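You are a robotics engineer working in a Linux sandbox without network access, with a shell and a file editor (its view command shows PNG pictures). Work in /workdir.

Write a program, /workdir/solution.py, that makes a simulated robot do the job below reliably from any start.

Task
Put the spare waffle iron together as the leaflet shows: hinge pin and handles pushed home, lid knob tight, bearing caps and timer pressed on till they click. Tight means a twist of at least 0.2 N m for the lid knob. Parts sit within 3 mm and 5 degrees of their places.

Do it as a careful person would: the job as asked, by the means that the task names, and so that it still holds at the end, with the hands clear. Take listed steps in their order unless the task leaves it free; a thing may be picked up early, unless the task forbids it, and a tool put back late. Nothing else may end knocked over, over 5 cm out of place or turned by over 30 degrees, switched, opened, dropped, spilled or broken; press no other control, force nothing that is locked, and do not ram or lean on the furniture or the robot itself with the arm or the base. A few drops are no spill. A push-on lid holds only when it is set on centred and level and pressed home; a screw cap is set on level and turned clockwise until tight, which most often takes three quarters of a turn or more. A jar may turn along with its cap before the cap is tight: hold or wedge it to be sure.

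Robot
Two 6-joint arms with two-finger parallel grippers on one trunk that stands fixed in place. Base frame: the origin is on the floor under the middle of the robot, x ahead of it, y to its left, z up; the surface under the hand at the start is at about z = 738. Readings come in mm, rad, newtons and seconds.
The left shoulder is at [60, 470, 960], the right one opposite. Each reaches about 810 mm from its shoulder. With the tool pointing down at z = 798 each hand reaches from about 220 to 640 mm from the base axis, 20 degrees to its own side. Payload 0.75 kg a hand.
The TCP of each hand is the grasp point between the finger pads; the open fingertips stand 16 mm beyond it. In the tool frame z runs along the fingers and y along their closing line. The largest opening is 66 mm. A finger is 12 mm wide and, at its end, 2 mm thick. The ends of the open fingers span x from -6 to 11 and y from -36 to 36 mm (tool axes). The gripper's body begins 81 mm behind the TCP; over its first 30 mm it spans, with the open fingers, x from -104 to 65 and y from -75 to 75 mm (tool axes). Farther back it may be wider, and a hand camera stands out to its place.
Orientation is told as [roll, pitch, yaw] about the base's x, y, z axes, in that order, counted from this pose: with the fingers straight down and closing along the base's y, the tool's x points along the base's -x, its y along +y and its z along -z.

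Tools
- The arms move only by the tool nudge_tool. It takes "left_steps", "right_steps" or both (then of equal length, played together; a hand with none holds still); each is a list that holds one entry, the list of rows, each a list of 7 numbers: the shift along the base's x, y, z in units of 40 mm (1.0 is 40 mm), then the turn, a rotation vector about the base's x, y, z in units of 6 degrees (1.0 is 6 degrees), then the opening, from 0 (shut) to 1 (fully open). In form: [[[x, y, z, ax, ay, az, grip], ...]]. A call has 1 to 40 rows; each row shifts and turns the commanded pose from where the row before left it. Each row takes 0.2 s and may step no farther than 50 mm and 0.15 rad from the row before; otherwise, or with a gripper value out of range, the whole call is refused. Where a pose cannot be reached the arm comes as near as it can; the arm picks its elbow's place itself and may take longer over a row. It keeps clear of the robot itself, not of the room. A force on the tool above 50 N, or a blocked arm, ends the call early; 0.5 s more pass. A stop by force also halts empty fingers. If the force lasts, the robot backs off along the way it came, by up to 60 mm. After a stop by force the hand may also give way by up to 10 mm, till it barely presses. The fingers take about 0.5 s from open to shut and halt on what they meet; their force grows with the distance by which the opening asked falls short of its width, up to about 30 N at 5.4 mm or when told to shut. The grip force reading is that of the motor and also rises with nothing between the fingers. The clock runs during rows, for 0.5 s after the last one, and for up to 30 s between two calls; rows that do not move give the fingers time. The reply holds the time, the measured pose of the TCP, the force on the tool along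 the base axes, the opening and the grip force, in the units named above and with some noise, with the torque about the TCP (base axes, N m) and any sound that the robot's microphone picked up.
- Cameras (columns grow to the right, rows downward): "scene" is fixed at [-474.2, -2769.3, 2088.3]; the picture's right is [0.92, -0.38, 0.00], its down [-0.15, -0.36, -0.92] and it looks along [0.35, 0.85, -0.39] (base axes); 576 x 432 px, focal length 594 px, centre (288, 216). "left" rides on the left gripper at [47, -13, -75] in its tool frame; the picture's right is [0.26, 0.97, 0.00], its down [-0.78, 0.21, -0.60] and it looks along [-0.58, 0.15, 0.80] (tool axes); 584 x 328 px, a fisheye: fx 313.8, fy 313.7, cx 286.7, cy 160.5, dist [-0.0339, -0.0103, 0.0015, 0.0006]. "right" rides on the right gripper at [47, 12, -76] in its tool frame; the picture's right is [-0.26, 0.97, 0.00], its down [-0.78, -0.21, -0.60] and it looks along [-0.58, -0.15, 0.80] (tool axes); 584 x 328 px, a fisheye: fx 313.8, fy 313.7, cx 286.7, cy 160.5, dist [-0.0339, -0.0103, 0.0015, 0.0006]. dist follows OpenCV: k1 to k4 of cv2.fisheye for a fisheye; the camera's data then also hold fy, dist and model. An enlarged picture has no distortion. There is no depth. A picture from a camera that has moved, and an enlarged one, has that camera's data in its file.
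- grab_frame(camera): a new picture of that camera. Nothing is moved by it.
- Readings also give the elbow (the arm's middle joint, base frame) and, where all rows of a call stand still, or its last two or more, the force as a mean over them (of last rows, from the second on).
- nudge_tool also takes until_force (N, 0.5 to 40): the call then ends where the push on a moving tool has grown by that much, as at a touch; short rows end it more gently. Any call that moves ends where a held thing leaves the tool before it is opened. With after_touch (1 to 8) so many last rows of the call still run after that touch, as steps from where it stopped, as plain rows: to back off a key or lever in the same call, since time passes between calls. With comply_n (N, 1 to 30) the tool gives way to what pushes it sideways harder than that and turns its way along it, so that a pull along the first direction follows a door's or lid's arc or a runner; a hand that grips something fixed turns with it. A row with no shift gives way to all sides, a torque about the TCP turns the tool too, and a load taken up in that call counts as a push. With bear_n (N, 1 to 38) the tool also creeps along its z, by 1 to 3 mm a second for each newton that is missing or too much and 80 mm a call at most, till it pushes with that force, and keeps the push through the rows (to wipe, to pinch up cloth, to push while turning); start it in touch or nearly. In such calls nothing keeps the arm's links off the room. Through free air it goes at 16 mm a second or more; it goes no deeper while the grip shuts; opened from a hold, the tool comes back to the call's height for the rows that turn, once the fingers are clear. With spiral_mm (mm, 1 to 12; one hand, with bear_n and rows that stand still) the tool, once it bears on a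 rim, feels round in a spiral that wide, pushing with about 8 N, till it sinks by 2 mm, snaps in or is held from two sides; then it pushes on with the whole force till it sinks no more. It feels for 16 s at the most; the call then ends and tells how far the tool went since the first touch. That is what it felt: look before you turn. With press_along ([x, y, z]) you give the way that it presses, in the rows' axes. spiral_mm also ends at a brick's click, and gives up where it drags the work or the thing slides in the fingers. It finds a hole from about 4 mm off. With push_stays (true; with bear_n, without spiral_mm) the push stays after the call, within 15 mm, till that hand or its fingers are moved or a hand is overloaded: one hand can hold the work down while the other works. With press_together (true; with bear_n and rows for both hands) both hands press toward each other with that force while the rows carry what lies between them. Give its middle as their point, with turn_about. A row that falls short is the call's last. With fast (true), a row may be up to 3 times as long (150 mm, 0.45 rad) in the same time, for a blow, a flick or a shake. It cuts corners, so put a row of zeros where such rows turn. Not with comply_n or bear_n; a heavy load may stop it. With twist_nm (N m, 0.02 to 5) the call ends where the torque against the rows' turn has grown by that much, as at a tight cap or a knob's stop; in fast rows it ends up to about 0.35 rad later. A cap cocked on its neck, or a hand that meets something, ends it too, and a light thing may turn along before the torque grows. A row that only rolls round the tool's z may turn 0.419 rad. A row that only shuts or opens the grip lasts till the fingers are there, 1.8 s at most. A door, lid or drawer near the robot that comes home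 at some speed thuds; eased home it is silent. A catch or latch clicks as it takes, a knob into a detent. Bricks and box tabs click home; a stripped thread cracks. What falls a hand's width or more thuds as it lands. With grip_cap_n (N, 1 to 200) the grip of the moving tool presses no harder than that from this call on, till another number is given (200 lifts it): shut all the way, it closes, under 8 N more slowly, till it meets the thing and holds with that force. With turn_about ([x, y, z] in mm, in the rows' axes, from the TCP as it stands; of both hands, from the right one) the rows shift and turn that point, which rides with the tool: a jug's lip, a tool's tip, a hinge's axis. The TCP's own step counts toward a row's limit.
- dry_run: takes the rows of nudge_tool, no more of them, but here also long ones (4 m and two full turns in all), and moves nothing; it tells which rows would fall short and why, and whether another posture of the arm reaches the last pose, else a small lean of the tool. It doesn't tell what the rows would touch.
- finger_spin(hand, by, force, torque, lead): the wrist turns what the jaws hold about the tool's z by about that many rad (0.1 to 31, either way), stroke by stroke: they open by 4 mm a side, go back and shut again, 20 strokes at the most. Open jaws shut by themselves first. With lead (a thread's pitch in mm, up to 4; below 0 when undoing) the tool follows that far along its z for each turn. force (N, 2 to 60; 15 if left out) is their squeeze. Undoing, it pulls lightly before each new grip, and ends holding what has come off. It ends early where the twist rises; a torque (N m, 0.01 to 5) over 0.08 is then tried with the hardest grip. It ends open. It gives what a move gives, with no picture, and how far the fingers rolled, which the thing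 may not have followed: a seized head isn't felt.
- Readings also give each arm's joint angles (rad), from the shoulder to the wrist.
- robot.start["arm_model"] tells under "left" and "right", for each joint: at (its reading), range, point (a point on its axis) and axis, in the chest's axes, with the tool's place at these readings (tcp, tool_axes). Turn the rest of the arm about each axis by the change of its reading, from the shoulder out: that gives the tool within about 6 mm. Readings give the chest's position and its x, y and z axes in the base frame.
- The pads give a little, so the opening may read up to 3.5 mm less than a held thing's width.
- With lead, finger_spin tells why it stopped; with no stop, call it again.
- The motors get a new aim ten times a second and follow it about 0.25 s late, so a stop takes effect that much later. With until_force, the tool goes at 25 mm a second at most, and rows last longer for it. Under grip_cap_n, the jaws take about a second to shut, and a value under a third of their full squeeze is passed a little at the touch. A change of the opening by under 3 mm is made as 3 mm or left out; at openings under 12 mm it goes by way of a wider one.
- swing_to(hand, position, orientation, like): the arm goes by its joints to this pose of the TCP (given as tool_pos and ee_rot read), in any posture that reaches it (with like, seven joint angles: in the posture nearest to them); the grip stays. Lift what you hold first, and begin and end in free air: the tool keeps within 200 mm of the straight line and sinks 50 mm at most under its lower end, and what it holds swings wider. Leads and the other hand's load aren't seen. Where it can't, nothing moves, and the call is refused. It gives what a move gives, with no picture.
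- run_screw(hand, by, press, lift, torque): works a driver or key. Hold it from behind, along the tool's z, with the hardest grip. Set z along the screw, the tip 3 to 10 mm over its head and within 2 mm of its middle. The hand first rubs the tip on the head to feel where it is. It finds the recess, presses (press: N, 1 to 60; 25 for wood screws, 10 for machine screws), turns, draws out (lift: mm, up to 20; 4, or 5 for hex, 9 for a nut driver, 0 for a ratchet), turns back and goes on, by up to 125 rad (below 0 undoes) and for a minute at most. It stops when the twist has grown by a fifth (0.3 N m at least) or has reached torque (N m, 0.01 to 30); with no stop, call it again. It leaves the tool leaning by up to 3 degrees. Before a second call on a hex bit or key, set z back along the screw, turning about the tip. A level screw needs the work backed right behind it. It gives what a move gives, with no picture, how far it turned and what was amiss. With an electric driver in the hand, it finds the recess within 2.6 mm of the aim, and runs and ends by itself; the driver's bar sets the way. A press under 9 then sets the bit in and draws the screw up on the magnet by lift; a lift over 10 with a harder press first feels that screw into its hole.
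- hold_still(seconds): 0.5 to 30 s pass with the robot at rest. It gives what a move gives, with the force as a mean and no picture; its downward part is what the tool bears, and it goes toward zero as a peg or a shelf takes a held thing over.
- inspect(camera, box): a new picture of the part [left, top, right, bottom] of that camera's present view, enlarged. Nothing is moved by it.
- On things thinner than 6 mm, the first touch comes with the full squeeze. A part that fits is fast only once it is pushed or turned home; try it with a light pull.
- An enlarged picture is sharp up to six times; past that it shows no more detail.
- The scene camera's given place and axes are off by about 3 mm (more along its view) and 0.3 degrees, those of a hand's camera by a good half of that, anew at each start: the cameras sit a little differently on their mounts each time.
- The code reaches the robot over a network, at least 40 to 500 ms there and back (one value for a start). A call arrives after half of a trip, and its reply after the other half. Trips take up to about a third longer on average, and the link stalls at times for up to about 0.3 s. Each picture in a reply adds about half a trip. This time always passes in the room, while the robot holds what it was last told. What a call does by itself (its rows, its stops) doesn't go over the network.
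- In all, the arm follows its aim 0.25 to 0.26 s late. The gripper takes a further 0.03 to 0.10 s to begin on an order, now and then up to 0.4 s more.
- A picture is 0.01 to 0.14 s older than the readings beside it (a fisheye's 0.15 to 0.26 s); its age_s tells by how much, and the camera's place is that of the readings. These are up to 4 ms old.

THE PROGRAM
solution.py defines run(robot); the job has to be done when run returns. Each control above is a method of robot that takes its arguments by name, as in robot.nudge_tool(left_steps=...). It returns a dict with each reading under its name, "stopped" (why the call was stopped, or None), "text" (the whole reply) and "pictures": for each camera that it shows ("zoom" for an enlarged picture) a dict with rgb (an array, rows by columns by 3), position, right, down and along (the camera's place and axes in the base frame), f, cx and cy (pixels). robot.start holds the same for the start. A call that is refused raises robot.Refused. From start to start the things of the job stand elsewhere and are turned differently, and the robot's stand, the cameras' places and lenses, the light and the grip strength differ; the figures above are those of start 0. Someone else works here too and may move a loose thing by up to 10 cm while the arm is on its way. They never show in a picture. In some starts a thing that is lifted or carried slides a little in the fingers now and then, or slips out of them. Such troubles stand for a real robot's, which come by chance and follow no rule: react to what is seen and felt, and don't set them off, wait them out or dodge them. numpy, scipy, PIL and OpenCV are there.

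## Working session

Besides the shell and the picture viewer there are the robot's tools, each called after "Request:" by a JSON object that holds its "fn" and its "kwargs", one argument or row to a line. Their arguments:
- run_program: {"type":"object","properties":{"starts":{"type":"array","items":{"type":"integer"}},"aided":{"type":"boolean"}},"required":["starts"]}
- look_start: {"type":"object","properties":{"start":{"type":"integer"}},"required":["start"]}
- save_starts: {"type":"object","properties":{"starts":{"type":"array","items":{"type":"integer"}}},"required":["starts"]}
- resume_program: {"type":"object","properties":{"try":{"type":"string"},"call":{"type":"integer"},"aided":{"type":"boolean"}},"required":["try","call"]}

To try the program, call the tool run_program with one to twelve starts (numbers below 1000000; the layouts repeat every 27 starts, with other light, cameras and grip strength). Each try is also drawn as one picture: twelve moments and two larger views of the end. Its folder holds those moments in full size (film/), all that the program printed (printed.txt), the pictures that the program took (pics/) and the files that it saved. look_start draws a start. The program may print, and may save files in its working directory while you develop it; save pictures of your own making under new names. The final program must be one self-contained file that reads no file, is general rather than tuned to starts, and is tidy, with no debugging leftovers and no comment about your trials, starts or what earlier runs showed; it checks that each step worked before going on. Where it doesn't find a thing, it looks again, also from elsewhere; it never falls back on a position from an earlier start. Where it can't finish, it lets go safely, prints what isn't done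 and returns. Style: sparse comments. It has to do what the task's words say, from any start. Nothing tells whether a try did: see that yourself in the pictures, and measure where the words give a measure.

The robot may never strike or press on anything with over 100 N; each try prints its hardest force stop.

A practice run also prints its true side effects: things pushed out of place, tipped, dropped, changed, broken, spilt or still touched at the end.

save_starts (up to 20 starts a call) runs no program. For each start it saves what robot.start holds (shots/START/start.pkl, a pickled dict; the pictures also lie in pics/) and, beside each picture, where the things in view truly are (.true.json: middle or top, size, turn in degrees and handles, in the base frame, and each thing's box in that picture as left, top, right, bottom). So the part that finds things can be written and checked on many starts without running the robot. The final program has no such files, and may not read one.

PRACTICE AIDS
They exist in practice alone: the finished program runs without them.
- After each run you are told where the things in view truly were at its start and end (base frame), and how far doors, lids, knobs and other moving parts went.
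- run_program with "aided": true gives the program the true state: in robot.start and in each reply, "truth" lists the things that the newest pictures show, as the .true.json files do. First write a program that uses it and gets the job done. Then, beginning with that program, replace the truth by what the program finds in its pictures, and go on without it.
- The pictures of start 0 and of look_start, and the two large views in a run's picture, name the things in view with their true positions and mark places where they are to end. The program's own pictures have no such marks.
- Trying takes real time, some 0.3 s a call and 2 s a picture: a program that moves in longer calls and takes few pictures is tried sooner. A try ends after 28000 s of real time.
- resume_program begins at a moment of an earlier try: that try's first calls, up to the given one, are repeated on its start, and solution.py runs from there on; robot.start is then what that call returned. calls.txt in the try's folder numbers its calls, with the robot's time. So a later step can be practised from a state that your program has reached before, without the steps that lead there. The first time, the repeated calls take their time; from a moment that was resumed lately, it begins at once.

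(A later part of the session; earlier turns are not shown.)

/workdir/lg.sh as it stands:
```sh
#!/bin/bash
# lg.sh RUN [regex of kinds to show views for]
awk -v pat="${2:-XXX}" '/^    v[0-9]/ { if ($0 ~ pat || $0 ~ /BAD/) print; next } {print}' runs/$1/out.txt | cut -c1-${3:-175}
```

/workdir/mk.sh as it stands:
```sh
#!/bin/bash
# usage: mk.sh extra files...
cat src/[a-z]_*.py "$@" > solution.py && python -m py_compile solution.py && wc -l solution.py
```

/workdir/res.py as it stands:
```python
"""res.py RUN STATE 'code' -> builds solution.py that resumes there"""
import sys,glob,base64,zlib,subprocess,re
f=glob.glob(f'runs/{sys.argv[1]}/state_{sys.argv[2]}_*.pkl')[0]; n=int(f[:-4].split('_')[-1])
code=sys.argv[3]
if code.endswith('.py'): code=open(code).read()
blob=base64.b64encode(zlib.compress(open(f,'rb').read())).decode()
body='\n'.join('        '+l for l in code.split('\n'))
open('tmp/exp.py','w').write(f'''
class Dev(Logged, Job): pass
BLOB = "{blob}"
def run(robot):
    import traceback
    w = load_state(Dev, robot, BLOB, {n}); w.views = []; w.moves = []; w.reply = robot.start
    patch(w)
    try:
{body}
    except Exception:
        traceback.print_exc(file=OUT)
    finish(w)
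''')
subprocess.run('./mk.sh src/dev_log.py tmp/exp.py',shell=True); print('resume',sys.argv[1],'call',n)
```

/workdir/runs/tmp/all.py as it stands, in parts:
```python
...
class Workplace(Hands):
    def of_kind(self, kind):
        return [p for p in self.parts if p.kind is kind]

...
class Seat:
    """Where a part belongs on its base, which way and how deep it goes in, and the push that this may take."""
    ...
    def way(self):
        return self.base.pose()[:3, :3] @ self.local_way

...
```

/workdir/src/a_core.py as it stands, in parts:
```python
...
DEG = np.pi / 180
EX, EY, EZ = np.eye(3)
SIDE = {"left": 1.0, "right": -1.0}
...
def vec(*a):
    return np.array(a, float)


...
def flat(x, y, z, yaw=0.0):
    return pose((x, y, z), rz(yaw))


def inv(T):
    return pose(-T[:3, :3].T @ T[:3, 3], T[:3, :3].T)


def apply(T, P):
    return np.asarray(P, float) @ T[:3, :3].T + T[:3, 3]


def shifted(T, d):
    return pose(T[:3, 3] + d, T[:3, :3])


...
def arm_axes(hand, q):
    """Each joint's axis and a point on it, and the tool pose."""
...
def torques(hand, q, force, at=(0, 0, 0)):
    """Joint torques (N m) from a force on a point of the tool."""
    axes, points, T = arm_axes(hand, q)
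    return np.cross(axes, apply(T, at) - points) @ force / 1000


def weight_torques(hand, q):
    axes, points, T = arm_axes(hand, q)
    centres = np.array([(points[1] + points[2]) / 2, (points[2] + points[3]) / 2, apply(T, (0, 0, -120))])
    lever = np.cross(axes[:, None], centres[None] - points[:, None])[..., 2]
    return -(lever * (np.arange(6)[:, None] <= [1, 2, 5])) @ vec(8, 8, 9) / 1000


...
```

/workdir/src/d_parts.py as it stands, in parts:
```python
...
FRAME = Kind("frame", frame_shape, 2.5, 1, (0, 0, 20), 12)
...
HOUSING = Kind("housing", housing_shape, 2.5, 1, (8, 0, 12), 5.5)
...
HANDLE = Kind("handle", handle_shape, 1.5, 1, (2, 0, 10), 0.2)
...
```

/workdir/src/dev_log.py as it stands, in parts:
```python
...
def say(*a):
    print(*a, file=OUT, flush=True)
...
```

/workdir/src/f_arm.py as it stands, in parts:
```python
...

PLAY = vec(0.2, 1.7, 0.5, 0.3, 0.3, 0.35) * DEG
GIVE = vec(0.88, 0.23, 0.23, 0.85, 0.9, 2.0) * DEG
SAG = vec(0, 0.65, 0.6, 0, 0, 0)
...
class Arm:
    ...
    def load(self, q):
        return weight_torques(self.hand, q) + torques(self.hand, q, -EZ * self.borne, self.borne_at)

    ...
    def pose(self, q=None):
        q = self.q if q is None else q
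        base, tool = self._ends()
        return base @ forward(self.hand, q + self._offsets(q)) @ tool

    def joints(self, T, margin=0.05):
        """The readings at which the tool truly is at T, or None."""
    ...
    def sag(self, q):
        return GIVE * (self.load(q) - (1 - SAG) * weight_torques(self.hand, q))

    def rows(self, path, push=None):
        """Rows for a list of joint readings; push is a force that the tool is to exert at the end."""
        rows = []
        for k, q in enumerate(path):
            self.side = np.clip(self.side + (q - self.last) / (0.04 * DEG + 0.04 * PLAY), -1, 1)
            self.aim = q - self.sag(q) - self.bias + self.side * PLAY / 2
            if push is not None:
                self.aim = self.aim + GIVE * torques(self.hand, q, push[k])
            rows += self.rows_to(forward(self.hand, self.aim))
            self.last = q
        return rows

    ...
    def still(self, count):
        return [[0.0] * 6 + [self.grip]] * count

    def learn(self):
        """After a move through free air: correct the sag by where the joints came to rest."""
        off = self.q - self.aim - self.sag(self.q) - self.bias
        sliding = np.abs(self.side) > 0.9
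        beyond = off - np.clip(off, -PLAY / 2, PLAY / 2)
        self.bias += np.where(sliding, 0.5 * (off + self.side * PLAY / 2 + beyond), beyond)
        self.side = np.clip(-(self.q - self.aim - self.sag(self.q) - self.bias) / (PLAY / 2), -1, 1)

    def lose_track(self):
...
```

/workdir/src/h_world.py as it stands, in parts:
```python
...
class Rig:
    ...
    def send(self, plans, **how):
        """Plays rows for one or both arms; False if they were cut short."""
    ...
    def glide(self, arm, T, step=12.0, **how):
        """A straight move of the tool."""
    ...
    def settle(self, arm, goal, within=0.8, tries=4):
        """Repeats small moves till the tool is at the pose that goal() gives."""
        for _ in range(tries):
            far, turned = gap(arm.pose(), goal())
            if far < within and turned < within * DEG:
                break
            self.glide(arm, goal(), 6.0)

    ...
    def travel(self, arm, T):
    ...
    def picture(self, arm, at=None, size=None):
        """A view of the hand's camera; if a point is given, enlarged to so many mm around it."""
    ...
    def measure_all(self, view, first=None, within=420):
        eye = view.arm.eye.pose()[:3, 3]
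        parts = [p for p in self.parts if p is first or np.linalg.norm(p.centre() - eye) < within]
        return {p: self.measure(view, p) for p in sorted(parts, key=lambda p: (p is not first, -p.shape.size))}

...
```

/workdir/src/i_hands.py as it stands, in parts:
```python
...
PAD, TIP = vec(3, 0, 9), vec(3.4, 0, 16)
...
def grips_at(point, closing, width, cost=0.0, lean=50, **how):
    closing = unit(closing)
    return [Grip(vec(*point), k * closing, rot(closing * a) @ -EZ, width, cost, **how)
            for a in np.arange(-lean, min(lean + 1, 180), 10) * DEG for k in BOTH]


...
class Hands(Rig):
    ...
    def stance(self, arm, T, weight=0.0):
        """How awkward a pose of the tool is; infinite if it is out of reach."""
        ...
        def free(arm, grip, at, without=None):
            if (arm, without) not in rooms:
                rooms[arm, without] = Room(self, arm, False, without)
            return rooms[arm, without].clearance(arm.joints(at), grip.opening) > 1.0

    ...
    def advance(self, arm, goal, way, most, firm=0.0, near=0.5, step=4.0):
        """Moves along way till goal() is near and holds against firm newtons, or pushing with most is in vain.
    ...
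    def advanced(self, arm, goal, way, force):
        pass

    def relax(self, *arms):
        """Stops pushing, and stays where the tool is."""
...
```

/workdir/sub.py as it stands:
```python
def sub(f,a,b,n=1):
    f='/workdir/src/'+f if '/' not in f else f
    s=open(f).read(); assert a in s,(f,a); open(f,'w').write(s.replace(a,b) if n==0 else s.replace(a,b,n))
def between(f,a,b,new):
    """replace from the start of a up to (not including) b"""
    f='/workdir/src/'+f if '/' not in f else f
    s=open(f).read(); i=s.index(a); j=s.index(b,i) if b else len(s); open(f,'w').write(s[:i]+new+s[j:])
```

```bash
cd /workdir; ./lg.sh 020_start24 XXX 150 | grep -v " l F" | head -60; echo ------; ./lg.sh 021_start24 XXX 150| head -50
```

```text
== take handle right c502 r 537 tilt 0 slant 0
      adv c510 r F0.0 left 3.3 off (-0.2 0.7 3.3 | -0.0 -0.4 0.1) w40.0 f[ 4. -0.  4.] dq[-0.2  0.9  0.4  0.8  0.3 -0.7]
      adv c511 r F0.0 left -1.1 off (-1.9 0.2 -1.1 | 0.0 0.2 0.1) w40.0 f[-12.   0.   4.] dq[-0.1  0.9 -0.1  0.8  0.1 -0.5]
   held w22.8 (2.4 -0.1 -1.9 | 0.9 1.4 0.2)
      adv c526 r F0.0 left 37.9 off (3.4 -37.8 0.6 | -0.1 0.0 0.2) w22.8 f[ 3. -1. -5.] dq[ 0.3 -1.1  0.3  0.1 -0.7  0.2]
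      adv c527 r F0.0 left 36.4 off (4.7 -36.1 0.9 | -0.0 -0.4 0.2) w22.8 f[-4. -1.  0.] dq[ 0.5  0.1  0.3  0.3 -0.6  0.5]
      adv c528 r F0.0 left 35.1 off (3.8 -34.8 -0.6 | -0.0 -0.0 -0.1) w22.8 f[-8. -3.  2.] dq[ 0.6  0.4  0.3  0.3 -0.4  0.2]
      adv c529 r F0.0 left 34.9 off (3.6 -34.7 -0.5 | -0.1 0.2 -0.3) w22.8 f[-5. -2.  0.] dq[ 0.8  0.   0.4  0.3 -0.7  0.1]
      adv c530 r F2.0 left 25.6 off (3.3 -25.4 -0.5 | 0.5 -0.2 0.9) w22.8 f[ 8.  1. -3.] dq[ 0.3 -0.8  0.6  0.2 -0.6  0.1]
      adv c531 r F2.0 left 20.6 off (1.8 -20.5 -0.3 | 0.4 0.0 0.6) w22.8 f[-2. -1. -4.] dq[ 0.9 -0.7  0.3 -0.  -0.5  0.7]
      adv c532 r F2.0 left 16.7 off (1.5 -16.6 -0.3 | 0.1 -0.1 -0.2) w22.8 f[-2. -3.  0.] dq[ 0.9 -0.1  0.2  0.3 -0.4 -0.2]
      adv c533 r F2.0 left 15.2 off (1.5 -15.1 -0.0 | 0.1 0.0 0.0) w22.8 f[-10.  -6.   3.] dq[ 1.3  0.5  0.3  0.3 -0.6  0.3]
      adv c534 r F2.0 left 15.1 off (1.9 -14.9 -0.1 | 0.1 0.0 0.0) w22.8 f[-11.  -5.   4.] dq[ 1.5  0.5  0.4  0.3 -0.6  0.5]
      adv c535 r F4.0 left 13.5 off (1.7 -13.4 0.1 | 0.1 0.0 -0.1) w22.8 f[-1. -5.  3.] dq[ 2.   0.1  0.5  0.8 -0.7  0.3]
      adv c536 r F4.0 left 13.3 off (1.7 -13.2 0.1 | 0.1 0.0 -0.1) w22.8 f[ 1. -6.  4.] dq[ 2.2  0.   0.7  0.8 -0.8  0.5]
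   REPORT c543 handle vs seat (42.7 0.3 0.2 | 0.4 -0.3 -0.2) truth [432.0, -383.0, 874.0] z[863.0, 885.0] yaw -84.0
## saved tip 561
      adv c562 r F0.0 left 44.7 off (5.3 -44.4 -0.5 | 0.0 -0.1 -0.1) w0.0 f[ 2. -1.  3.] dq[0.5 0.8 0.3 0.  0.5 0.2]
      adv c563 r F0.0 left 43.7 off (5.7 -43.4 0.4 | 0.1 -0.2 -0.1) w0.0 f[11. -4. -4.] dq[ 0.6 -0.9  0.5  0.   0.1  0.4]
      adv c564 r F1.5 left 38.4 off (5.3 -38.0 1.5 | 0.2 -0.3 0.4) w0.0 f[ 8. -2. -5.] dq[ 0.6 -0.7  0.4  0.1  0.2  0.4]
      adv c565 r F1.5 left 32.5 off (4.1 -32.2 1.3 | 0.2 -0.3 0.7) w0.0 f[12. -4. -4.] dq[ 0.5 -0.7  0.4  0.2  0.2  0.5]
      adv c566 r F1.5 left 26.8 off (3.6 -26.5 1.7 | 0.2 -0.3 0.7) w0.0 f[12. -3. -4.] dq[ 0.6 -0.7  0.5  0.2  0.1  0.5]
      adv c567 r F1.5 left 20.3 off (2.8 -20.1 1.7 | 0.2 -0.2 0.7) w0.0 f[12. -3. -4.] dq[ 0.4 -0.7  0.5  0.3  0.   0.4]
      adv c568 r F1.5 left 13.8 off (2.2 -13.6 1.3 | 0.1 -0.3 0.6) w0.0 f[12. -3. -4.] dq[ 0.4 -0.7  0.4  0.3  0.3  0.3]
      adv c569 r F1.5 left 7.4 off (2.1 -7.2 1.6 | 0.1 -0.4 0.8) w0.0 f[12. -2. -4.] dq[ 0.4 -0.8  0.6  0.3  0.2  0.5]
      adv c570 r F1.5 left 4.0 off (1.5 -3.9 1.9 | 0.2 -0.4 0.2) w0.0 f[12. -4. -4.] dq[ 1.  -0.7  0.4  0.1  0.2  0.5]
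      adv c571 r F1.5 left 3.9 off (1.4 -3.8 1.4 | 0.1 -0.4 -0.2) w0.0 f[12. -4. -4.] dq[ 1.4 -0.7  0.3  0.3  0.3  0.5]
      adv c572 r F3.1 left 3.5 off (0.9 -3.4 0.6 | 0.1 -0.3 -0.4) w0.0 f[10. -6. -2.] dq[ 2.  -0.1  0.2  0.3  0.7  0.5]
      adv c573 r F5.0 left 3.4 off (-0.1 -3.4 0.6 | 0.1 -0.1 -0.4) w0.0 f[ 2. -8.  0.] dq[2.8 0.4 0.1 0.6 0.8 0.4]
      truth [('housing', [409.0, -164.0, 880.0]), ('handle', [427.0, -343.0, 875.0]), ('bearing cap', [390.0, 25.0, 871.0]), ('bearing cap', [419.0, -
      adv c575 r F7.0 left 3.3 off (-0.1 -3.4 0.4 | 0.1 0.1 -0.5) w0.0 f[ -2. -10.   3.] dq[ 3.5  0.9 -0.   0.9  0.8  0.2]
      truth [('housing', [409.0, -164.0, 880.0]), ('handle', [427.0, -343.0, 875.0]), ('bearing cap', [390.0, 25.0, 871.0]), ('bearing cap', [419.0, -
      adv c577 r F9.2 left 3.3 off (-0.6 -3.4 -1.7 | 0.2 0.4 -0.4) w0.0 f[ -6. -12.   1.] dq[ 4.4  0.7 -0.1  1.4  1.1  0.2]
      truth [('housing', [408.0, -164.0, 880.0]), ('handle', [427.0, -343.0, 875.0]), ('bearing cap', [390.0, 25.0, 871.0]), ('bearing cap', [419.0, -
      adv c579 r F11.6 left 3.3 off (-0.0 -3.3 2.7 | 0.3 -0.4 -0.3) w0.0 f[  9. -17.  -5.] dq[ 5.3 -0.3 -0.2  1.6  1.3  0.6]
      truth [('housing', [408.0, -164.0, 880.0]), ('handle', [427.0, -343.0, 875.0]), ('bearing cap', [390.0, 25.0, 871.0]), ('bearing cap', [419.0, -
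   !! call 581 nudge_tool {'heard': 'pop'}
      adv c581 r F14.2 left 1.7 off (-1.5 -1.9 -0.5 | 0.8 0.5 -0.1) w0.0 f[ -7. -19.   1.] dq[ 6.3  0.7 -0.1  1.9  1.   0.6]
      adv c582 r F14.2 left 2.1 off (-1.0 -2.2 2.9 | 0.7 0.2 -0.5) w0.0 f[ 12. -21.  -4.] dq[ 6.6 -0.5  0.4  1.9  1.   0.4]
      truth [('housing', [408.0, -163.0, 880.0]), ('handle', [426.0, -342.0, 874.0]), ('bearing cap', [390.0, 27.0, 874.0]), ('bearing cap', [419.0, -
      adv c584 r F17.2 left 1.9 off (-1.4 -2.1 2.2 | 0.7 0.4 -0.5) w0.0 f[  4. -23.   3.] dq[7.6 0.8 0.4 2.4 1.4 0.3]
      truth [('housing', [408.0, -162.0, 881.0]), ('handle', [426.0, -342.0, 874.0]), ('bearing cap', [390.0, 27.0, 875.0]), ('bearing cap', [419.0, -
   !! call 586 nudge_tool {'stopped': 'stopped in row 6 (right hand): the arm was blocked; the commanded pose is now the measured one'}
      adv c586 r F20.4 left -1.0 off (-3.1 0.7 0.3 | 1.0 0.9 -0.1) w0.0 f[ -1. -26.   1.] dq[ 0.3  0.1 -0.2 -0.1  0.3  0.1]
    v594 l drip pan      BAD m0.36 n 30 s 2.9 d(0.4 0.0 -0.2 | -0.1 0.0 -0.1) err [-0.77  0.42 -2.47] -0.1
    v594 l bearing cap   BAD m0.19 n195 s 2.1 d(0.0 -0.5 0.1 | -0.2 0.1 0.3) err [ 1.96 -9.49 -9.34] 0.1
   REPORT c597 handle vs seat (-3.5 0.3 -0.1 | -1.2 0.2 0.5) truth [426.0, -339.0, 873.0] z[862.0, 884.0] yaw -85.0
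## saved s7 597
------
      adv c563 r F0.0 left 51.3 off (6.2 -50.9 -0.2 | 0.1 -0.1 -0.1) w0.0 f[ 2. -1.  4.] dq[ 0.5  0.8  0.3 -0.   0.4  0. ]
      adv c564 r F0.0 left 50.3 off (6.3 -49.9 -0.1 | 0.1 -0.2 -0.2) w0.0 f[ 8. -3. -6.] dq[ 0.7 -0.9  0.3 -0.   0.2  0.4]
      adv c565 r F2.0 left 45.4 off (5.2 -45.1 0.9 | 0.1 -0.1 0.5) w0.0 f[11. -4. -5.] dq[ 0.6 -0.7  0.3 -0.1  0.2  0.3]
      adv c566 r F2.0 left 39.6 off (5.3 -39.3 1.5 | 0.2 -0.2 0.8) w0.0 f[11. -3. -3.] dq[ 0.5 -0.8  0.5  0.2  0.   0.4]
      adv c567 r F2.0 left 33.8 off (4.3 -33.6 1.6 | 0.2 -0.1 0.6) w0.0 f[12. -3. -4.] dq[ 0.6 -0.7  0.4  0.1  0.1  0.3]
      adv c568 r F2.0 left 28.0 off (3.9 -27.8 2.0 | 0.2 -0.1 0.7) w0.0 f[12. -3. -4.] dq[ 0.5 -0.7  0.5  0.1 -0.   0.3]
      adv c569 r F2.0 left 22.2 off (3.2 -22.0 1.6 | 0.2 -0.0 0.9) w0.0 f[12. -3. -3.] dq[ 0.5 -0.8  0.6  0.3 -0.2  0.3]
      adv c570 r F2.0 left 16.9 off (3.1 -16.7 2.6 | 0.2 -0.2 0.8) w0.0 f[11. -3. -2.] dq[ 0.6 -0.7  0.7  0.3 -0.2  0.3]
      adv c571 r F2.0 left 11.3 off (2.5 -11.1 2.0 | 0.2 -0.2 0.8) w0.0 f[12. -2. -3.] dq[ 0.5 -0.8  0.6  0.2 -0.1  0.3]
      adv c572 r F2.0 left 10.7 off (2.4 -10.5 1.0 | -0.1 -0.1 0.2) w0.0 f[12. -4. -3.] dq[ 1.2 -0.9  0.6  0.5 -0.   0.2]
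      adv c573 r F4.7 left 10.6 off (1.8 -10.4 1.4 | -0.2 -0.3 -0.2) w0.0 f[12. -8. -4.] dq[ 2.2 -0.5  0.3  0.7  0.6  0.2]
      adv c574 r F8.0 left 10.3 off (1.1 -10.2 -1.5 | 0.0 -0.0 0.1) w0.0 f[ 0. -9.  3.] dq[3.3 0.7 0.3 0.9 0.8 0.5]
      truth poked {'frame': array([ 404., -124.,  801.]), 'housing': array([ 409., -164.,  880.]), 'handle': array([ 427., -343.,  875.])} 220.9027515
      adv c585 r F0.0 left 11.0 off (-2.5 10.8 0.1 | -0.2 -0.2 0.2) w22.8 f[12.  5.  1.] dq[-0.1 -1.1  1.2 -0.2 -0.8 -0.2]
      adv c586 r F2.0 left 9.1 off (-2.6 8.8 -0.3 | -0.0 0.2 -0.1) w22.8 f[-8. -1.  3.] dq[-0.4  0.5  0.8 -0.5 -0.7  0. ]
      adv c587 r F2.0 left 8.5 off (-2.5 8.3 -0.3 | -0.1 0.2 -0.0) w22.8 f[-9. -1.  2.] dq[-0.6  0.4  0.9 -0.5 -1.  -0.2]
      adv c588 r F4.7 left 4.2 off (-1.2 4.1 -0.3 | -0.2 0.1 -0.2) w22.8 f[-8.  2.  6.] dq[-1.   0.4  0.9 -0.6 -0.9  0.1]
      adv c589 r F4.7 left 1.0 off (-0.3 1.0 -0.3 | -0.3 0.2 -0.1) w22.8 f[5. 5. 5.] dq[-1.2 -0.4  1.4 -0.6 -1.1 -0.1]
      adv c590 r F4.7 left -9.7 off (1.1 -9.6 -0.0 | -0.5 0.1 -0.7) w22.8 f[12.  4. -1.] dq[-0.1 -1.2  1.4 -0.3 -1.   0.3]
      truth pulled {'frame': array([ 404., -124.,  801.]), 'housing': array([ 409., -166.,  880.]), 'handle': array([ 429., -365.,  875.])} 241.002499
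   REPORT c596 handle vs seat (23.2 0.7 0.8 | 1.9 -1.8 -0.4) truth [429.0, -365.0, 875.0] z[865.0, 885.0] yaw -85.0
      adv c604 r F0.0 left 28.6 off (2.4 -28.5 -1.5 | 0.1 0.2 -0.5) w0.0 f[-11.   2.   1.] dq[ 0.3  0.5 -0.2 -0.1  0.5  0.1]
      adv c605 r F0.0 left 26.1 off (3.4 -25.9 2.0 | -0.1 -0.3 -0.4) w0.0 f[ 5. -2. -4.] dq[ 0.4 -0.5 -0.1 -0.1  0.4  0.1]
      adv c606 r F0.0 left 23.5 off (3.3 -23.3 0.3 | 0.3 -0.0 -0.4) w0.0 f[-5.  1.  2.] dq[ 0.5  0.6  0.2 -0.2  0.2  0.1]
      adv c607 r F0.0 left 21.2 off (3.5 -20.9 -1.0 | -0.0 -0.1 -0.2) w0.0 f[11. -2. -4.] dq[ 0.3 -0.7  0.7 -0.3  0.1  0.3]
      adv c608 r F0.0 left 19.7 off (4.4 -19.3 2.5 | -0.1 -0.6 -0.3) w0.0 f[11. -3. -4.] dq[ 0.4 -0.8  0.8 -0.1  0.   0.2]
      adv c609 r F0.0 left 17.3 off (4.1 -17.0 1.9 | -0.2 -0.4 -0.2) w0.0 f[ 3. -1.  4.] dq[0.3 0.7 0.8 0.  0.1 0.1]
      adv c610 r F0.0 left 15.5 off (4.3 -15.1 0.6 | -0.0 -0.2 -0.4) w0.0 f[ 1. -1.  4.] dq[ 0.4  0.5  1.   0.  -0.  -0. ]
      adv c611 r F0.0 left 13.7 off (3.7 -13.4 2.6 | -0.1 -0.7 -0.4) w0.0 f[12. -2. -3.] dq[ 0.4 -0.7  0.7 -0.   0.2 -0. ]
      adv c612 r F0.0 left 12.6 off (1.9 -12.5 0.2 | 0.0 -0.2 -0.2) w0.0 f[ 2. -1.  4.] dq[ 0.6  0.6  0.6 -0.1  0.2  0.4]
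      adv c613 r F0.0 left 12.3 off (1.6 -12.2 -0.9 | -0.0 -0.1 -0.4) w0.0 f[ 4. -3.  1.] dq[ 0.7  0.3  0.5 -0.1  0.2  0.4]
      adv c614 r F2.0 left 11.3 off (0.6 -11.3 -0.6 | 0.1 0.1 -0.1) w0.0 f[-0. -2. -3.] dq[ 1.2 -0.1  0.1 -0.   0.3  0.4]
      adv c615 r F2.0 left 10.4 off (0.8 -10.4 -0.9 | -0.0 0.0 -0.2) w0.0 f[ 2. -3. -5.] dq[ 1.1 -0.7 -0.   0.1  0.2  0.3]
      adv c616 r F2.0 left 10.4 off (2.2 -10.2 3.1 | -0.1 -0.5 -0.5) w0.0 f[ 4. -4. -6.] dq[ 1.2 -0.5  0.1  0.3  0.3  0.1]
      adv c617 r F4.0 left 10.4 off (1.2 -10.3 0.1 | -0.0 -0.3 -0.0) w0.0 f[-3. -4.  2.] dq[1.9 0.7 0.1 0.4 0.5 0.3]
      truth poked {'frame': array([ 405., -124.,  801.]), 'housing': array([ 409., -164.,  880.]), 'handle': array([ 427., -343.,  875.])} 220.9027515
   !! call 626 nudge_tool {'heard': 'pop'}
      adv c631 l F0.0 left 6.6 off (2.1 6.8 -0.7 | 0.1 0.0 0.4) w48.0 f[ 0.  6. -3.] dq[ 2.4  0.2 -0.   1.   0.4 -1.3]
      adv c632 l F2.0 left 5.5 off (1.6 5.7 -0.0 | -0.2 -0.0 0.2) w48.0 f[ 1.  6. -1.] dq[ 2.9  0.2 -0.1  1.   0.4 -1. ]
      adv c633 l F2.0 left 5.0 off (0.9 5.1 1.2 | -0.4 -0.0 0.0) w48.0 f[-0.  8.  2.] dq[ 3.   0.8 -0.4  0.3  0.2 -0.2]
## saved both 633
8 time: 1140.4
left_tool_pos: [400.0, 55.8, 891.6]
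left_ee_rot: [-0.065, -0.735, -1.354]
left_contact_force: [-9.4, 18.7, 3.7]
left_mean force: [-7.09, 16.3, 3.09]
left_moment: [0.15, 0.01, 0.23]
left_gripper_width: 48.0
left_grasp_force: 32.9
left_joint angles: [0.714, 0.433, 0.0, 1.731, 0.93, 0.597, -1.358]
```

```bash
cd /workdir; ls -la runs/*/moves.pkl; cat > tmp/t.py <<'E'
import pickle,numpy as np,glob
np.set_printoptions(suppress=True,precision=2,linewidth=200)
exec(''.join(open(f).read() for f in sorted(glob.glob('src/[a-f]_*.py'))))
for f in sorted(glob.glob('runs/*/moves.pkl')):
    M=pickle.load(open(f,'rb'))
    if not M: continue
    for hand in SIDE:
        m=[x for x in M if x['hand']==hand]
        if len(m)<25: continue
        q=np.array([x['q'] for x in m]); aim=np.array([x['aim'] for x in m]); load=np.array([x['load'] for x in m]); side=np.array([x['side'] for x in m]); free=np.array([x['free'] for x in m])
        W=np.array([weight_torques(hand,a) for a in q])
        dq=np.vstack([np.zeros(6),np.diff(q,axis=0)])
        print(f,hand,len(m),free.sum())
        for j in range(6):
            k=free&(abs(side[:,j])>0.95)&(dq[:,j]*side[:,j]>0.15*DEG)
            if k.sum()<10: continue
            y=(aim-q)[k,j]/DEG; s=side[k,j]
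            A=np.c_[np.ones(k.sum()),W[k,j],load[k,j]-W[k,j],s,s*abs(load[k,j])]
            c=np.linalg.solve(A.T@A+1e-3*np.eye(5),A.T@y); r=y-A@c
            c2=np.linalg.solve(A[:,:4].T@A[:,:4]+1e-3*np.eye(4),A[:,:4].T@y)
            print('   j',j,k.sum(),c,'rms %.2f'%r.std(),'| const',c2[3].round(2),'rms %.2f'%(y-A[:,:4]@c2).std(),'load',load[k,j].min().round(1),load[k,j].max().round(1))
E
python tmp/t.py
```

```text
-rw-r--r-- 1 agent agent 92499 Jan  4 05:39 runs/016_start24/moves.pkl
-rw-r--r-- 1 agent agent 60309 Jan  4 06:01 runs/017_start24/moves.pkl
-rw-r--r-- 1 agent agent 45738 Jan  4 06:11 runs/018_start24/moves.pkl
-rw-r--r-- 1 agent agent 28635 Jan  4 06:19 runs/019_start24/moves.pkl
-rw-r--r-- 1 agent agent 59018 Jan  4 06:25 runs/020_start24/moves.pkl
-rw-r--r-- 1 agent agent 46079 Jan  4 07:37 runs/021_start24/moves.pkl
runs/016_start24/moves.pkl left 56 30
   j 0 19 [-0.02  0.    0.    0.13  0.  ] rms 0.12 | const 0.13 rms 0.12 load 0.0 0.0
   j 1 26 [-0.07 -0.12 -0.27  0.27  0.06] rms 0.12 | const 0.78 rms 0.16 load 2.2 10.2
   j 2 26 [-0.18 -0.09 -0.09  0.02  0.12] rms 0.23 | const 0.44 rms 0.24 load 2.7 4.1
   j 3 23 [ 0.05 -1.28 -2.21  0.15 -0.8 ] rms 0.17 | const 0.06 rms 0.18 load -0.2 0.4
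   j 4 24 [-0.03 -0.26 -0.29  0.13  0.11] rms 0.19 | const 0.14 rms 0.19 load -0.2 0.3
   j 5 21 [-0.02 -0.   -0.29  0.08  0.3 ] rms 0.26 | const 0.08 rms 0.26 load -0.0 0.0
runs/016_start24/moves.pkl right 140 67
   j 0 33 [0.14 0.   0.   0.03 0.  ] rms 0.14 | const 0.03 rms 0.14 load 0.0 0.0
   j 1 56 [ 0.28 -0.19  0.32  0.72  0.01] rms 0.15 | const 0.82 rms 0.16 load 2.3 9.9
   j 2 44 [-0.37  0.03  1.82  0.56 -0.03] rms 0.26 | const 0.45 rms 0.26 load 2.4 4.0
   j 3 36 [-0.09 -2.04  1.26  0.1   0.08] rms 0.16 | const 0.1 rms 0.16 load -0.1 0.1
   j 4 56 [-0.12 -1.44  2.04  0.11  0.82] rms 0.24 | const 0.16 rms 0.25 load -0.2 0.3
   j 5 38 [ 0.12  0.    0.04  0.11 -0.04] rms 0.22 | const 0.11 rms 0.22 load -0.0 0.0
runs/017_start24/moves.pkl left 54 28
   j 0 13 [0.08 0.   0.   0.14 0.  ] rms 0.16 | const 0.14 rms 0.16 load 0.0 0.0
   j 1 18 [-0.32 -0.08 -0.21  0.23  0.08] rms 0.09 | const 0.8 rms 0.11 load 5.9 10.8
   j 2 15 [ 1.34 -0.57 -0.27 -0.01  0.12] rms 0.26 | const 0.47 rms 0.28 load 2.5 5.4
   j 3 22 [ 0.41  1.08  0.1   0.27 -0.77] rms 0.18 | const 0.07 rms 0.19 load -0.6 0.0
   j 4 21 [ 0.    0.61  0.32 -0.03  1.01] rms 0.21 | const 0.11 rms 0.23 load -0.3 0.5
   j 5 21 [-0.13 -0.   -0.75  0.08  0.51] rms 0.28 | const 0.08 rms 0.28 load -0.0 0.0
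runs/017_start24/moves.pkl right 73 38
   j 0 16 [0.16 0.   0.   0.13 0.  ] rms 0.10 | const 0.13 rms 0.10 load 0.0 0.0
   j 1 29 [-0.62 -0.09 -0.09  0.21  0.08] rms 0.21 | const 0.86 rms 0.23 load 5.9 11.2
   j 2 28 [ 3.75 -1.04 -0.19  0.36  0.03] rms 0.46 | const 0.46 rms 0.46 load 3.4 4.6
   j 3 21 [-0.17 -2.46 -0.04  0.19 -0.47] rms 0.17 | const 0.15 rms 0.17 load -0.3 0.1
   j 4 31 [-0.59  3.21  1.04  0.15 -0.25] rms 0.25 | const 0.13 rms 0.25 load -0.1 0.2
   j 5 26 [ 0.37 -0.    6.2   0.07  0.4 ] rms 0.28 | const 0.07 rms 0.28 load -0.0 0.0
runs/018_start24/moves.pkl left 33 12
   j 1 10 [ 0.06 -0.15  1.82 -1.72  0.31] rms 0.12 | const 1.06 rms 0.20 load 8.3 10.5
   j 2 10 [ 3.1  -0.93 -2.13 -3.03  0.93] rms 0.26 | const 0.71 rms 0.34 load 3.3 4.4
   j 4 11 [-0.15  0.07 -0.15  0.33  0.27] rms 0.17 | const 0.35 rms 0.18 load -0.0 0.5
runs/018_start24/moves.pkl right 63 26
   j 0 12 [0.26 0.   0.   0.07 0.  ] rms 0.15 | const 0.07 rms 0.15 load 0.0 0.0
   j 1 17 [-0.24 -0.14 -2.48  0.58  0.03] rms 0.10 | const 0.82 rms 0.10 load 5.9 9.5
   j 2 15 [-2.93  0.78  4.43  3.1  -0.75] rms 0.19 | const 0.33 rms 0.20 load 3.4 3.8
   j 3 15 [ 0.07  2.73 -1.34  0.13  3.67] rms 0.29 | const 0.22 rms 0.30 load -0.1 0.0
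   j 4 21 [-0.42 -1.87  0.64  0.19 -1.37] rms 0.33 | const 0.15 rms 0.33 load -0.0 0.1
   j 5 19 [ 0.09  0.   -0.    0.17 -0.01] rms 0.31 | const 0.17 rms 0.31 load -0.0 0.0
runs/019_start24/moves.pkl left 26 7
runs/019_start24/moves.pkl right 34 14
   j 4 11 [-0.25 11.4   1.26  0.16  0.39] rms 0.22 | const 0.17 rms 0.22 load -0.0 -0.0
   j 5 10 [-0.24  0.    0.01  0.15  0.01] rms 0.14 | const 0.15 rms 0.14 load -0.0 0.0
runs/020_start24/moves.pkl left 32 8
runs/020_start24/moves.pkl right 60 21
   j 0 10 [0.25 0.   0.   0.11 0.  ] rms 0.15 | const 0.11 rms 0.15 load 0.0 0.0
   j 1 13 [-0.43 -0.09 -3.69  0.92 -0.03] rms 0.11 | const 0.74 rms 0.11 load 5.8 9.1
   j 3 15 [ 0.34  1.05  1.28  0.14 -0.3 ] rms 0.24 | const 0.1 rms 0.25 load -0.4 0.0
   j 4 14 [-0.47 -2.24  0.81  0.1   0.19] rms 0.33 | const 0.11 rms 0.33 load -0.3 -0.0
   j 5 15 [-0.09 -0.    0.01  0.21 -0.  ] rms 0.29 | const 0.21 rms 0.29 load -0.0 0.0
runs/021_start24/moves.pkl right 55 11
```

```bash
cd /workdir; cat > tmp/t.py <<'E'
import pickle,numpy as np,glob
np.set_printoptions(suppress=True,precision=2,linewidth=200)
exec(''.join(open(f).read() for f in sorted(glob.glob('src/[a-f]_*.py'))))
for hand in SIDE:
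  D={j:[] for j in range(6)}
  for f in sorted(glob.glob('runs/*/moves.pkl')):
    M=pickle.load(open(f,'rb'))
    m=[x for x in M if x['hand']==hand]
    if len(m)<5: continue
    q=np.array([x['q'] for x in m]); aim=np.array([x['aim'] for x in m]); load=np.array([x['load'] for x in m]); side=np.array([x['side'] for x in m]); free=np.array([x['free'] for x in m]); sag=np.array([x['sag'] for x in m])
    F=np.array([x['force'] for x in m]); Mo=np.array([x['moment'] for x in m])
    tau=np.array([torques(hand,a,f_)+arm_axes(hand,a)[0]@mo for a,f_,mo in zip(q,F,Mo)])
    dq=np.vstack([np.zeros(6),np.diff(q,axis=0)])
    for j in range(6):
        k=free&(abs(side[:,j])>0.95)&(dq[:,j]*side[:,j]>0.15*DEG)
        D[j]+=list(np.c_[(aim-q+sag)[k,j]/DEG,side[k,j],load[k,j],q[k,j]/DEG,aim[k,j]/DEG,tau[k,j],dq[k,j]/DEG])
  for j in range(6):
    y,s,L,q,aim,tau,dq=np.array(D[j]).T
    A=np.c_[np.ones(len(y)),L,s,s*abs(L)]; c=np.linalg.solve(A.T@A+1e-1*np.eye(4),A.T@y); r=y-A@c
    fr=np.arange(0.02,12,0.001); out=[]
    for x in (q,aim):
        p=abs(np.exp(2j*np.pi*np.outer(fr,x))@r)**2/len(r)/r.var(); i=p.argmax(); out.append('period %.3f power %.1f'%(1/fr[i],p[i]))
    print(hand,j,len(y),c,'rms %.2f'%r.std(),out,'corr tau %.2f'%np.corrcoef(y,tau)[0,1], 'slope',np.polyfit(tau,y,1), 'corr dq %.2f'%np.corrcoef(r*s,np.log(abs(dq)))[0,1])
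E
python tmp/t.py
```

```text
Traceback (most recent call last):
  File "/workdir/tmp/t.py", line 10, in <module>
    q=np.array([x['q'] for x in m]); aim=np.array([x['aim'] for x in m]); load=np.array([x['load'] for x in m]); side=np.array([x['side'] for x in m]); free=np.array([x['free'] for x in m]); sag=np.array([x['sag'] for x in m])
                                                                                                                                                                                                             ~^^^^^^^
KeyError: 'sag'
```

```bash
cd /workdir; sed -i "s/if len(m)<5: continue/if len(m)<5 or 'sag' not in m[0]: continue/" tmp/t.py; python tmp/t.py
```

```text
left 0 5 [0.39 0.   0.33 0.  ] rms 0.41 ['period 19.608 power 3.6', 'period 17.544 power 3.5'] corr tau -0.92 slope [-0.59  0.43] corr dq 0.50
left 1 8 [ 1.2  -0.13  1.21 -0.03] rms 0.28 ['period 0.468 power 2.6', 'period 0.357 power 2.6'] corr tau -0.85 slope [-0.29  0.22] corr dq 0.25
left 2 8 [ 0.31 -0.02 -0.1   0.1 ] rms 0.25 ['period 0.240 power 4.8', 'period 0.086 power 5.5'] corr tau -0.80 slope [-0.14  0.2 ] corr dq 0.43
left 3 9 [ 0.1  -1.1   0.18  0.29] rms 0.28 ['period 0.140 power 4.0', 'period 0.105 power 4.1'] corr tau -0.16 slope [-0.19  0.29] corr dq -0.18
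left 4 10 [-0.2  -0.04  0.36 -0.51] rms 0.30 ['period 0.088 power 5.1', 'period 0.268 power 5.3'] corr tau -0.61 slope [-0.19 -0.2 ] corr dq 0.07
left 5 9 [-0.42  0.    0.05 -0.  ] rms 0.53 ['period 30.303 power 8.1', 'period 31.250 power 8.0'] corr tau 0.12 slope [ 1.16 -0.4 ] corr dq -0.05
right 0 15 [0.26 0.   0.11 0.  ] rms 0.13 ['period 33.333 power 5.8', 'period 0.140 power 6.0'] corr tau 0.16 slope [0.06 0.34] corr dq -0.23
right 1 19 [-0.56  0.04  0.42  0.05] rms 0.19 ['period 0.116 power 6.4', 'period 0.098 power 5.3'] corr tau -0.72 slope [-0.36 -0.18] corr dq 0.29
right 2 17 [-1.11  0.51  0.38  0.01] rms 0.30 ['period 0.088 power 6.2', 'period 0.143 power 7.2'] corr tau -0.74 slope [-0.19  0.45] corr dq 0.24
right 3 21 [ 0.21  0.51  0.24 -0.39] rms 0.28 ['period 0.378 power 5.2', 'period 4.016 power 5.9'] corr tau -0.09 slope [-0.12  0.13] corr dq -0.09
right 4 20 [-0.54 -1.98  0.12  0.16] rms 0.33 ['period 10.101 power 7.6', 'period 3.077 power 6.7'] corr tau 0.27 slope [ 0.11 -0.36] corr dq 0.25
right 5 19 [-0.01  0.    0.18 -0.  ] rms 0.31 ['period 0.104 power 7.6', 'period 0.168 power 6.7'] corr tau 0.04 slope [0.28 0.04] corr dq 0.18
```

```bash
cd /workdir; sed -i "s/ or 'sag' not in m\[0\]//; s/sag=np.array(\[x\['sag'\] for x in m\])/sag=GIVE*(load-(1-SAG)*np.array([weight_torques(hand,a) for a in q]))/; s/Mo=np.array(\[x\['moment'\] for x in m\])/Mo=np.array([x.get('moment',np.zeros(3)) for x in m])/" tmp/t.py; python tmp/t.py
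```

```text
left 0 44 [0.08 0.   0.17 0.  ] rms 0.25 ['period 0.089 power 5.2', 'period 0.116 power 6.0'] corr tau -0.33 slope [-0.18  0.17] corr dq -0.25
left 1 66 [-0.08  0.03  0.18  0.08] rms 0.20 ['period 0.134 power 6.0', 'period 0.103 power 5.8'] corr tau -0.47 slope [-0.18  0.46] corr dq -0.01
left 2 64 [ 0.89 -0.24 -0.23  0.18] rms 0.32 ['period 0.105 power 9.6', 'period 0.086 power 8.2'] corr tau -0.82 slope [-0.16 -0.01] corr dq 0.20
left 3 62 [ 0.07 -0.48  0.11  0.02] rms 0.25 ['period 27.778 power 7.2', 'period 0.178 power 7.7'] corr tau 0.09 slope [0.1  0.14] corr dq 0.07
left 4 71 [-0.07  0.23  0.22 -0.21] rms 0.26 ['period 0.102 power 9.1', 'period 0.802 power 8.8'] corr tau 0.02 slope [ 0.   -0.11] corr dq -0.02
left 5 62 [-0.09  0.    0.09 -0.01] rms 0.35 ['period 0.089 power 8.7', 'period 0.214 power 9.4'] corr tau 0.18 slope [ 3.01 -0.08] corr dq -0.01
right 0 81 [0.18 0.   0.09 0.  ] rms 0.15 ['period 0.102 power 9.0', 'period 0.622 power 7.8'] corr tau -0.05 slope [-0.03  0.2 ] corr dq -0.43
right 1 130 [-0.27  0.02  0.42  0.05] rms 0.21 ['period 5.435 power 7.9', 'period 2.273 power 7.6'] corr tau -0.66 slope [-0.27  0.14] corr dq 0.02
right 2 110 [-0.13  0.15  0.45 -0.  ] rms 0.38 ['period 0.150 power 10.2', 'period 0.233 power 8.3'] corr tau -0.74 slope [-0.16  0.43] corr dq 0.16
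right 3 101 [-0.02 -0.35  0.17 -0.18] rms 0.29 ['period 2.024 power 12.6', 'period 0.131 power 5.7'] corr tau -0.08 slope [-0.18  0.  ] corr dq -0.00
right 4 139 [-0.31 -0.5   0.14  0.39] rms 0.35 ['period 32.258 power 15.5', 'period 31.250 power 17.0'] corr tau 0.11 slope [ 0.03 -0.36] corr dq -0.01
right 5 112 [ 0.11  0.01  0.12 -0.06] rms 0.31 ['period 8.696 power 11.1', 'period 6.667 power 13.3'] corr tau 0.02 slope [0.38 0.12] corr dq 0.06
```

```bash
cd /workdir; python - <<'E'
from sub import *
sub('src/f_arm.py','PLAY = vec(0.2, 1.7, 0.5, 0.3, 0.3, 0.35) * DEG\n','DRAG, DRAG_BY_LOAD = vec(0.1, 0.27, 0.1, 0.14, 0.15, 0.14) * DEG, vec(0, 0.06, 0.06, 0, 0, 0) * DEG\n')
sub('src/f_arm.py','''            self.side = np.clip(self.side + (q - self.last) / (0.04 * DEG + 0.04 * PLAY), -1, 1)
            self.aim = q - self.sag(q) - self.bias + self.side * PLAY / 2
''','''            drag = self.drag(q)
            self.side = np.clip(self.side + (q - self.last) / (0.04 * DEG + 0.1 * drag), -1, 1)
            self.aim = q - self.sag(q) - self.bias + self.side * drag
''')
sub('src/f_arm.py','''    def rows(self, path''','''    def drag(self, q):
        """How far friction lets each joint trail its aim."""
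        return DRAG + DRAG_BY_LOAD * np.abs(self.load(q))

    def rows(self, path''')
sub('src/f_arm.py','''        off = self.q - self.aim - self.sag(self.q) - self.bias
        sliding = np.abs(self.side) > 0.9
        beyond = off - np.clip(off, -PLAY / 2, PLAY / 2)
        self.bias += np.where(sliding, 0.5 * (off + self.side * PLAY / 2 + beyond), beyond)
        self.side = np.clip(-(self.q - self.aim - self.sag(self.q) - self.bias) / (PLAY / 2), -1, 1)
''','''        off, drag = self.q - self.aim - self.sag(self.q) - self.bias, self.drag(self.q)
        sliding = np.abs(self.side) > 0.9
        beyond = off - np.clip(off, -drag, drag)
        self.bias += np.where(sliding, 0.5 * (off + self.side * drag + beyond), beyond)
        self.side = np.clip(-(self.q - self.aim - self.sag(self.q) - self.bias) / drag, -1, 1)
''')
E
grep -n PLAY src/*.py
cat > tmp/e.py <<'E'
arm, brace = w.right, w.left
seat = Seat(w.housing, flat(221, 0, 11), 66, 33, -EX, (-37, 0, 10)); way = seat.way()
part = [p for p in w.of_kind(HANDLE) if p.fitted][0]
def truth(tag):
    w.picture(arm)
    t = {k.name: np.array(t['centre']) for k, _, t in w.robot.truth if k in (HANDLE, HOUSING, FRAME) and t['centre'][2] > 790}
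    say('      truth', tag, t, np.linalg.norm((t['handle'] - t['housing'])[:2]) + 41 if 'handle' in t and 'housing' in t else '')
T = inv(part.pose()) @ shifted(arm.pose(), 8 * way)
w.send({brace: brace.rows([brace.q] * 2, [-5 * EZ, -10 * EZ])}); brace.pushing = -10 * EZ
for most in (9, -2):
    arm.touching = part
    w.advance(arm, lambda: seat.pose(-3) @ T, way, most, most, step=3.0)
    truth('poked'); w.relax(arm)
    part.local = seat.local
    w.glide(arm, shifted(arm.pose(), -20 * way), 5); arm.touching = None
    R = min((g.T[:3, :3] for g in grips_at((0, 0, 0), EX, 0, lean=0)), key=lambda R: w.stance(arm, w.housing.pose() @ pose((176, 0, 45), R)))
    at = lambda x, z: w.housing.pose() @ pose(vec(x, 0, z) - R @ TIP, R)
    w.travel(arm, at(176, 60)); w.measure_all(w.picture(arm), w.housing, 300)
    w.glide(arm, at(176, 34), 4); w.settle(arm, lambda: at(176, 33))
    arm.touching = part
    w.advance(arm, lambda: at(176, 20), -EZ, -2, 0, step=2.0)
    z = apply(inv(w.housing.pose()) @ arm.pose(), TIP)[2]; say('stem top at', z)
    w.relax(arm); arm.touching = None
    w.settle(arm, lambda: at(177, z + 2.3), 0.6, 5); truth('before')
    arm.touching = part
    last = arm.joints(at(177, z + 2.3))
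    for x in range(181, 202, 3):
        q = arm.joints(at(x, z + 2.3)); arm.last = last
        w.send({arm: arm.rows(list(np.linspace(last, q, 4)[1:])) + arm.still(1)}); last = q
        w.advanced(arm, lambda: at(x, z), -way, 0); say('      tip', apply(inv(w.housing.pose()) @ arm.pose(), TIP)); truth(x)
    w.glide(arm, shifted(arm.pose(), 30 * EZ), 5); arm.touching = None
    part.local = seat.local @ flat(17, 0, 0)
    w.travel(arm, shifted(part.pose() @ T, -20 * way)); w.settle(arm, lambda: shifted(part.pose() @ T, -8 * way))
E
python res.py 020_start24 tip tmp/e.py
```

```text
2338 solution.py
resume 020_start24 call 561
```

Request:
{"fn": "resume_program", "kwargs": {
  "try": "020_start24",
  "call": 561,
  "aided": true
}}

```text
start 24: the program ran to its end; ended at 1157 s after 102 calls; force stops 0; side effects: iron frame is still touched; picture: runs/022_start24/film.png
truly, at the start (base frame, mm): waffle iron frame middle [633.0, -211.0, 801.0], turned -84.0 degrees; drip pan middle [691.0, -685.0, 765.0], turned -79.0 degrees; bearing block middle [437.0, -111.0, 769.0], turned -101.0 degrees; bearing block middle [483.0, -187.0, 769.0], turned -83.0 degrees; iron housing middle [367.0, 201.0, 774.0], turned -83.0 degrees; eared waffle grid middle [614.0, 105.0, 762.0], turned -84.0 degrees; bossed waffle grid middle [598.0, 346.0, 778.0], turned -77.0 degrees; iron lid middle [440.0, -622.0, 772.0], turned -85.0 degrees; hinge pin middle [359.0, -319.0, 759.0], turned -109.0 degrees; iron handle middle [478.0, -350.0, 759.0], turned -101.0 degrees; iron handle middle [589.0, -448.0, 759.0], turned -9.0 degrees; bearing cap middle [454.0, -45.0, 767.0], turned -74.0 degrees; bearing cap middle [315.0, -118.0, 767.0], turned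 -178.0 degrees; lid knob middle [429.0, -172.0, 760.0], turned 180.0 degrees; clip-on timer middle [705.0, -468.0, 759.0], turned -68.0 degrees
truly, at the end (base frame, mm): waffle iron frame middle [405.0, -124.0, 801.0], turned -84.0 degrees; drip pan middle [405.0, -124.0, 783.0], turned 95.0 degrees; bearing block middle [390.0, 25.0, 861.0], turned -85.0 degrees; bearing block middle [419.0, -274.0, 861.0], turned -84.0 degrees; iron housing middle [409.0, -164.0, 880.0], turned -84.0 degrees; eared waffle grid middle [614.0, 105.0, 762.0], turned -84.0 degrees; bossed waffle grid middle [598.0, 346.0, 778.0], turned -77.0 degrees; iron lid middle [440.0, -622.0, 772.0], turned -85.0 degrees; hinge pin middle [522.0, -673.0, 759.0], turned -23.0 degrees; iron handle middle [395.0, -717.0, 759.0], turned 97.0 degrees; iron handle middle [429.0, -359.0, 875.0], turned -84.0 degrees; bearing cap middle [390.0, 25.0, 871.0], turned -85.0 degrees; bearing cap middle [419.0, -274.0, 871.0], turned -83.0 degrees; lid knob middle [512.0, -764.0, 760.0], turned 97.0 degrees; clip-on timer middle [705.0, -468.0, 759.0], turned -68.0 degrees
```

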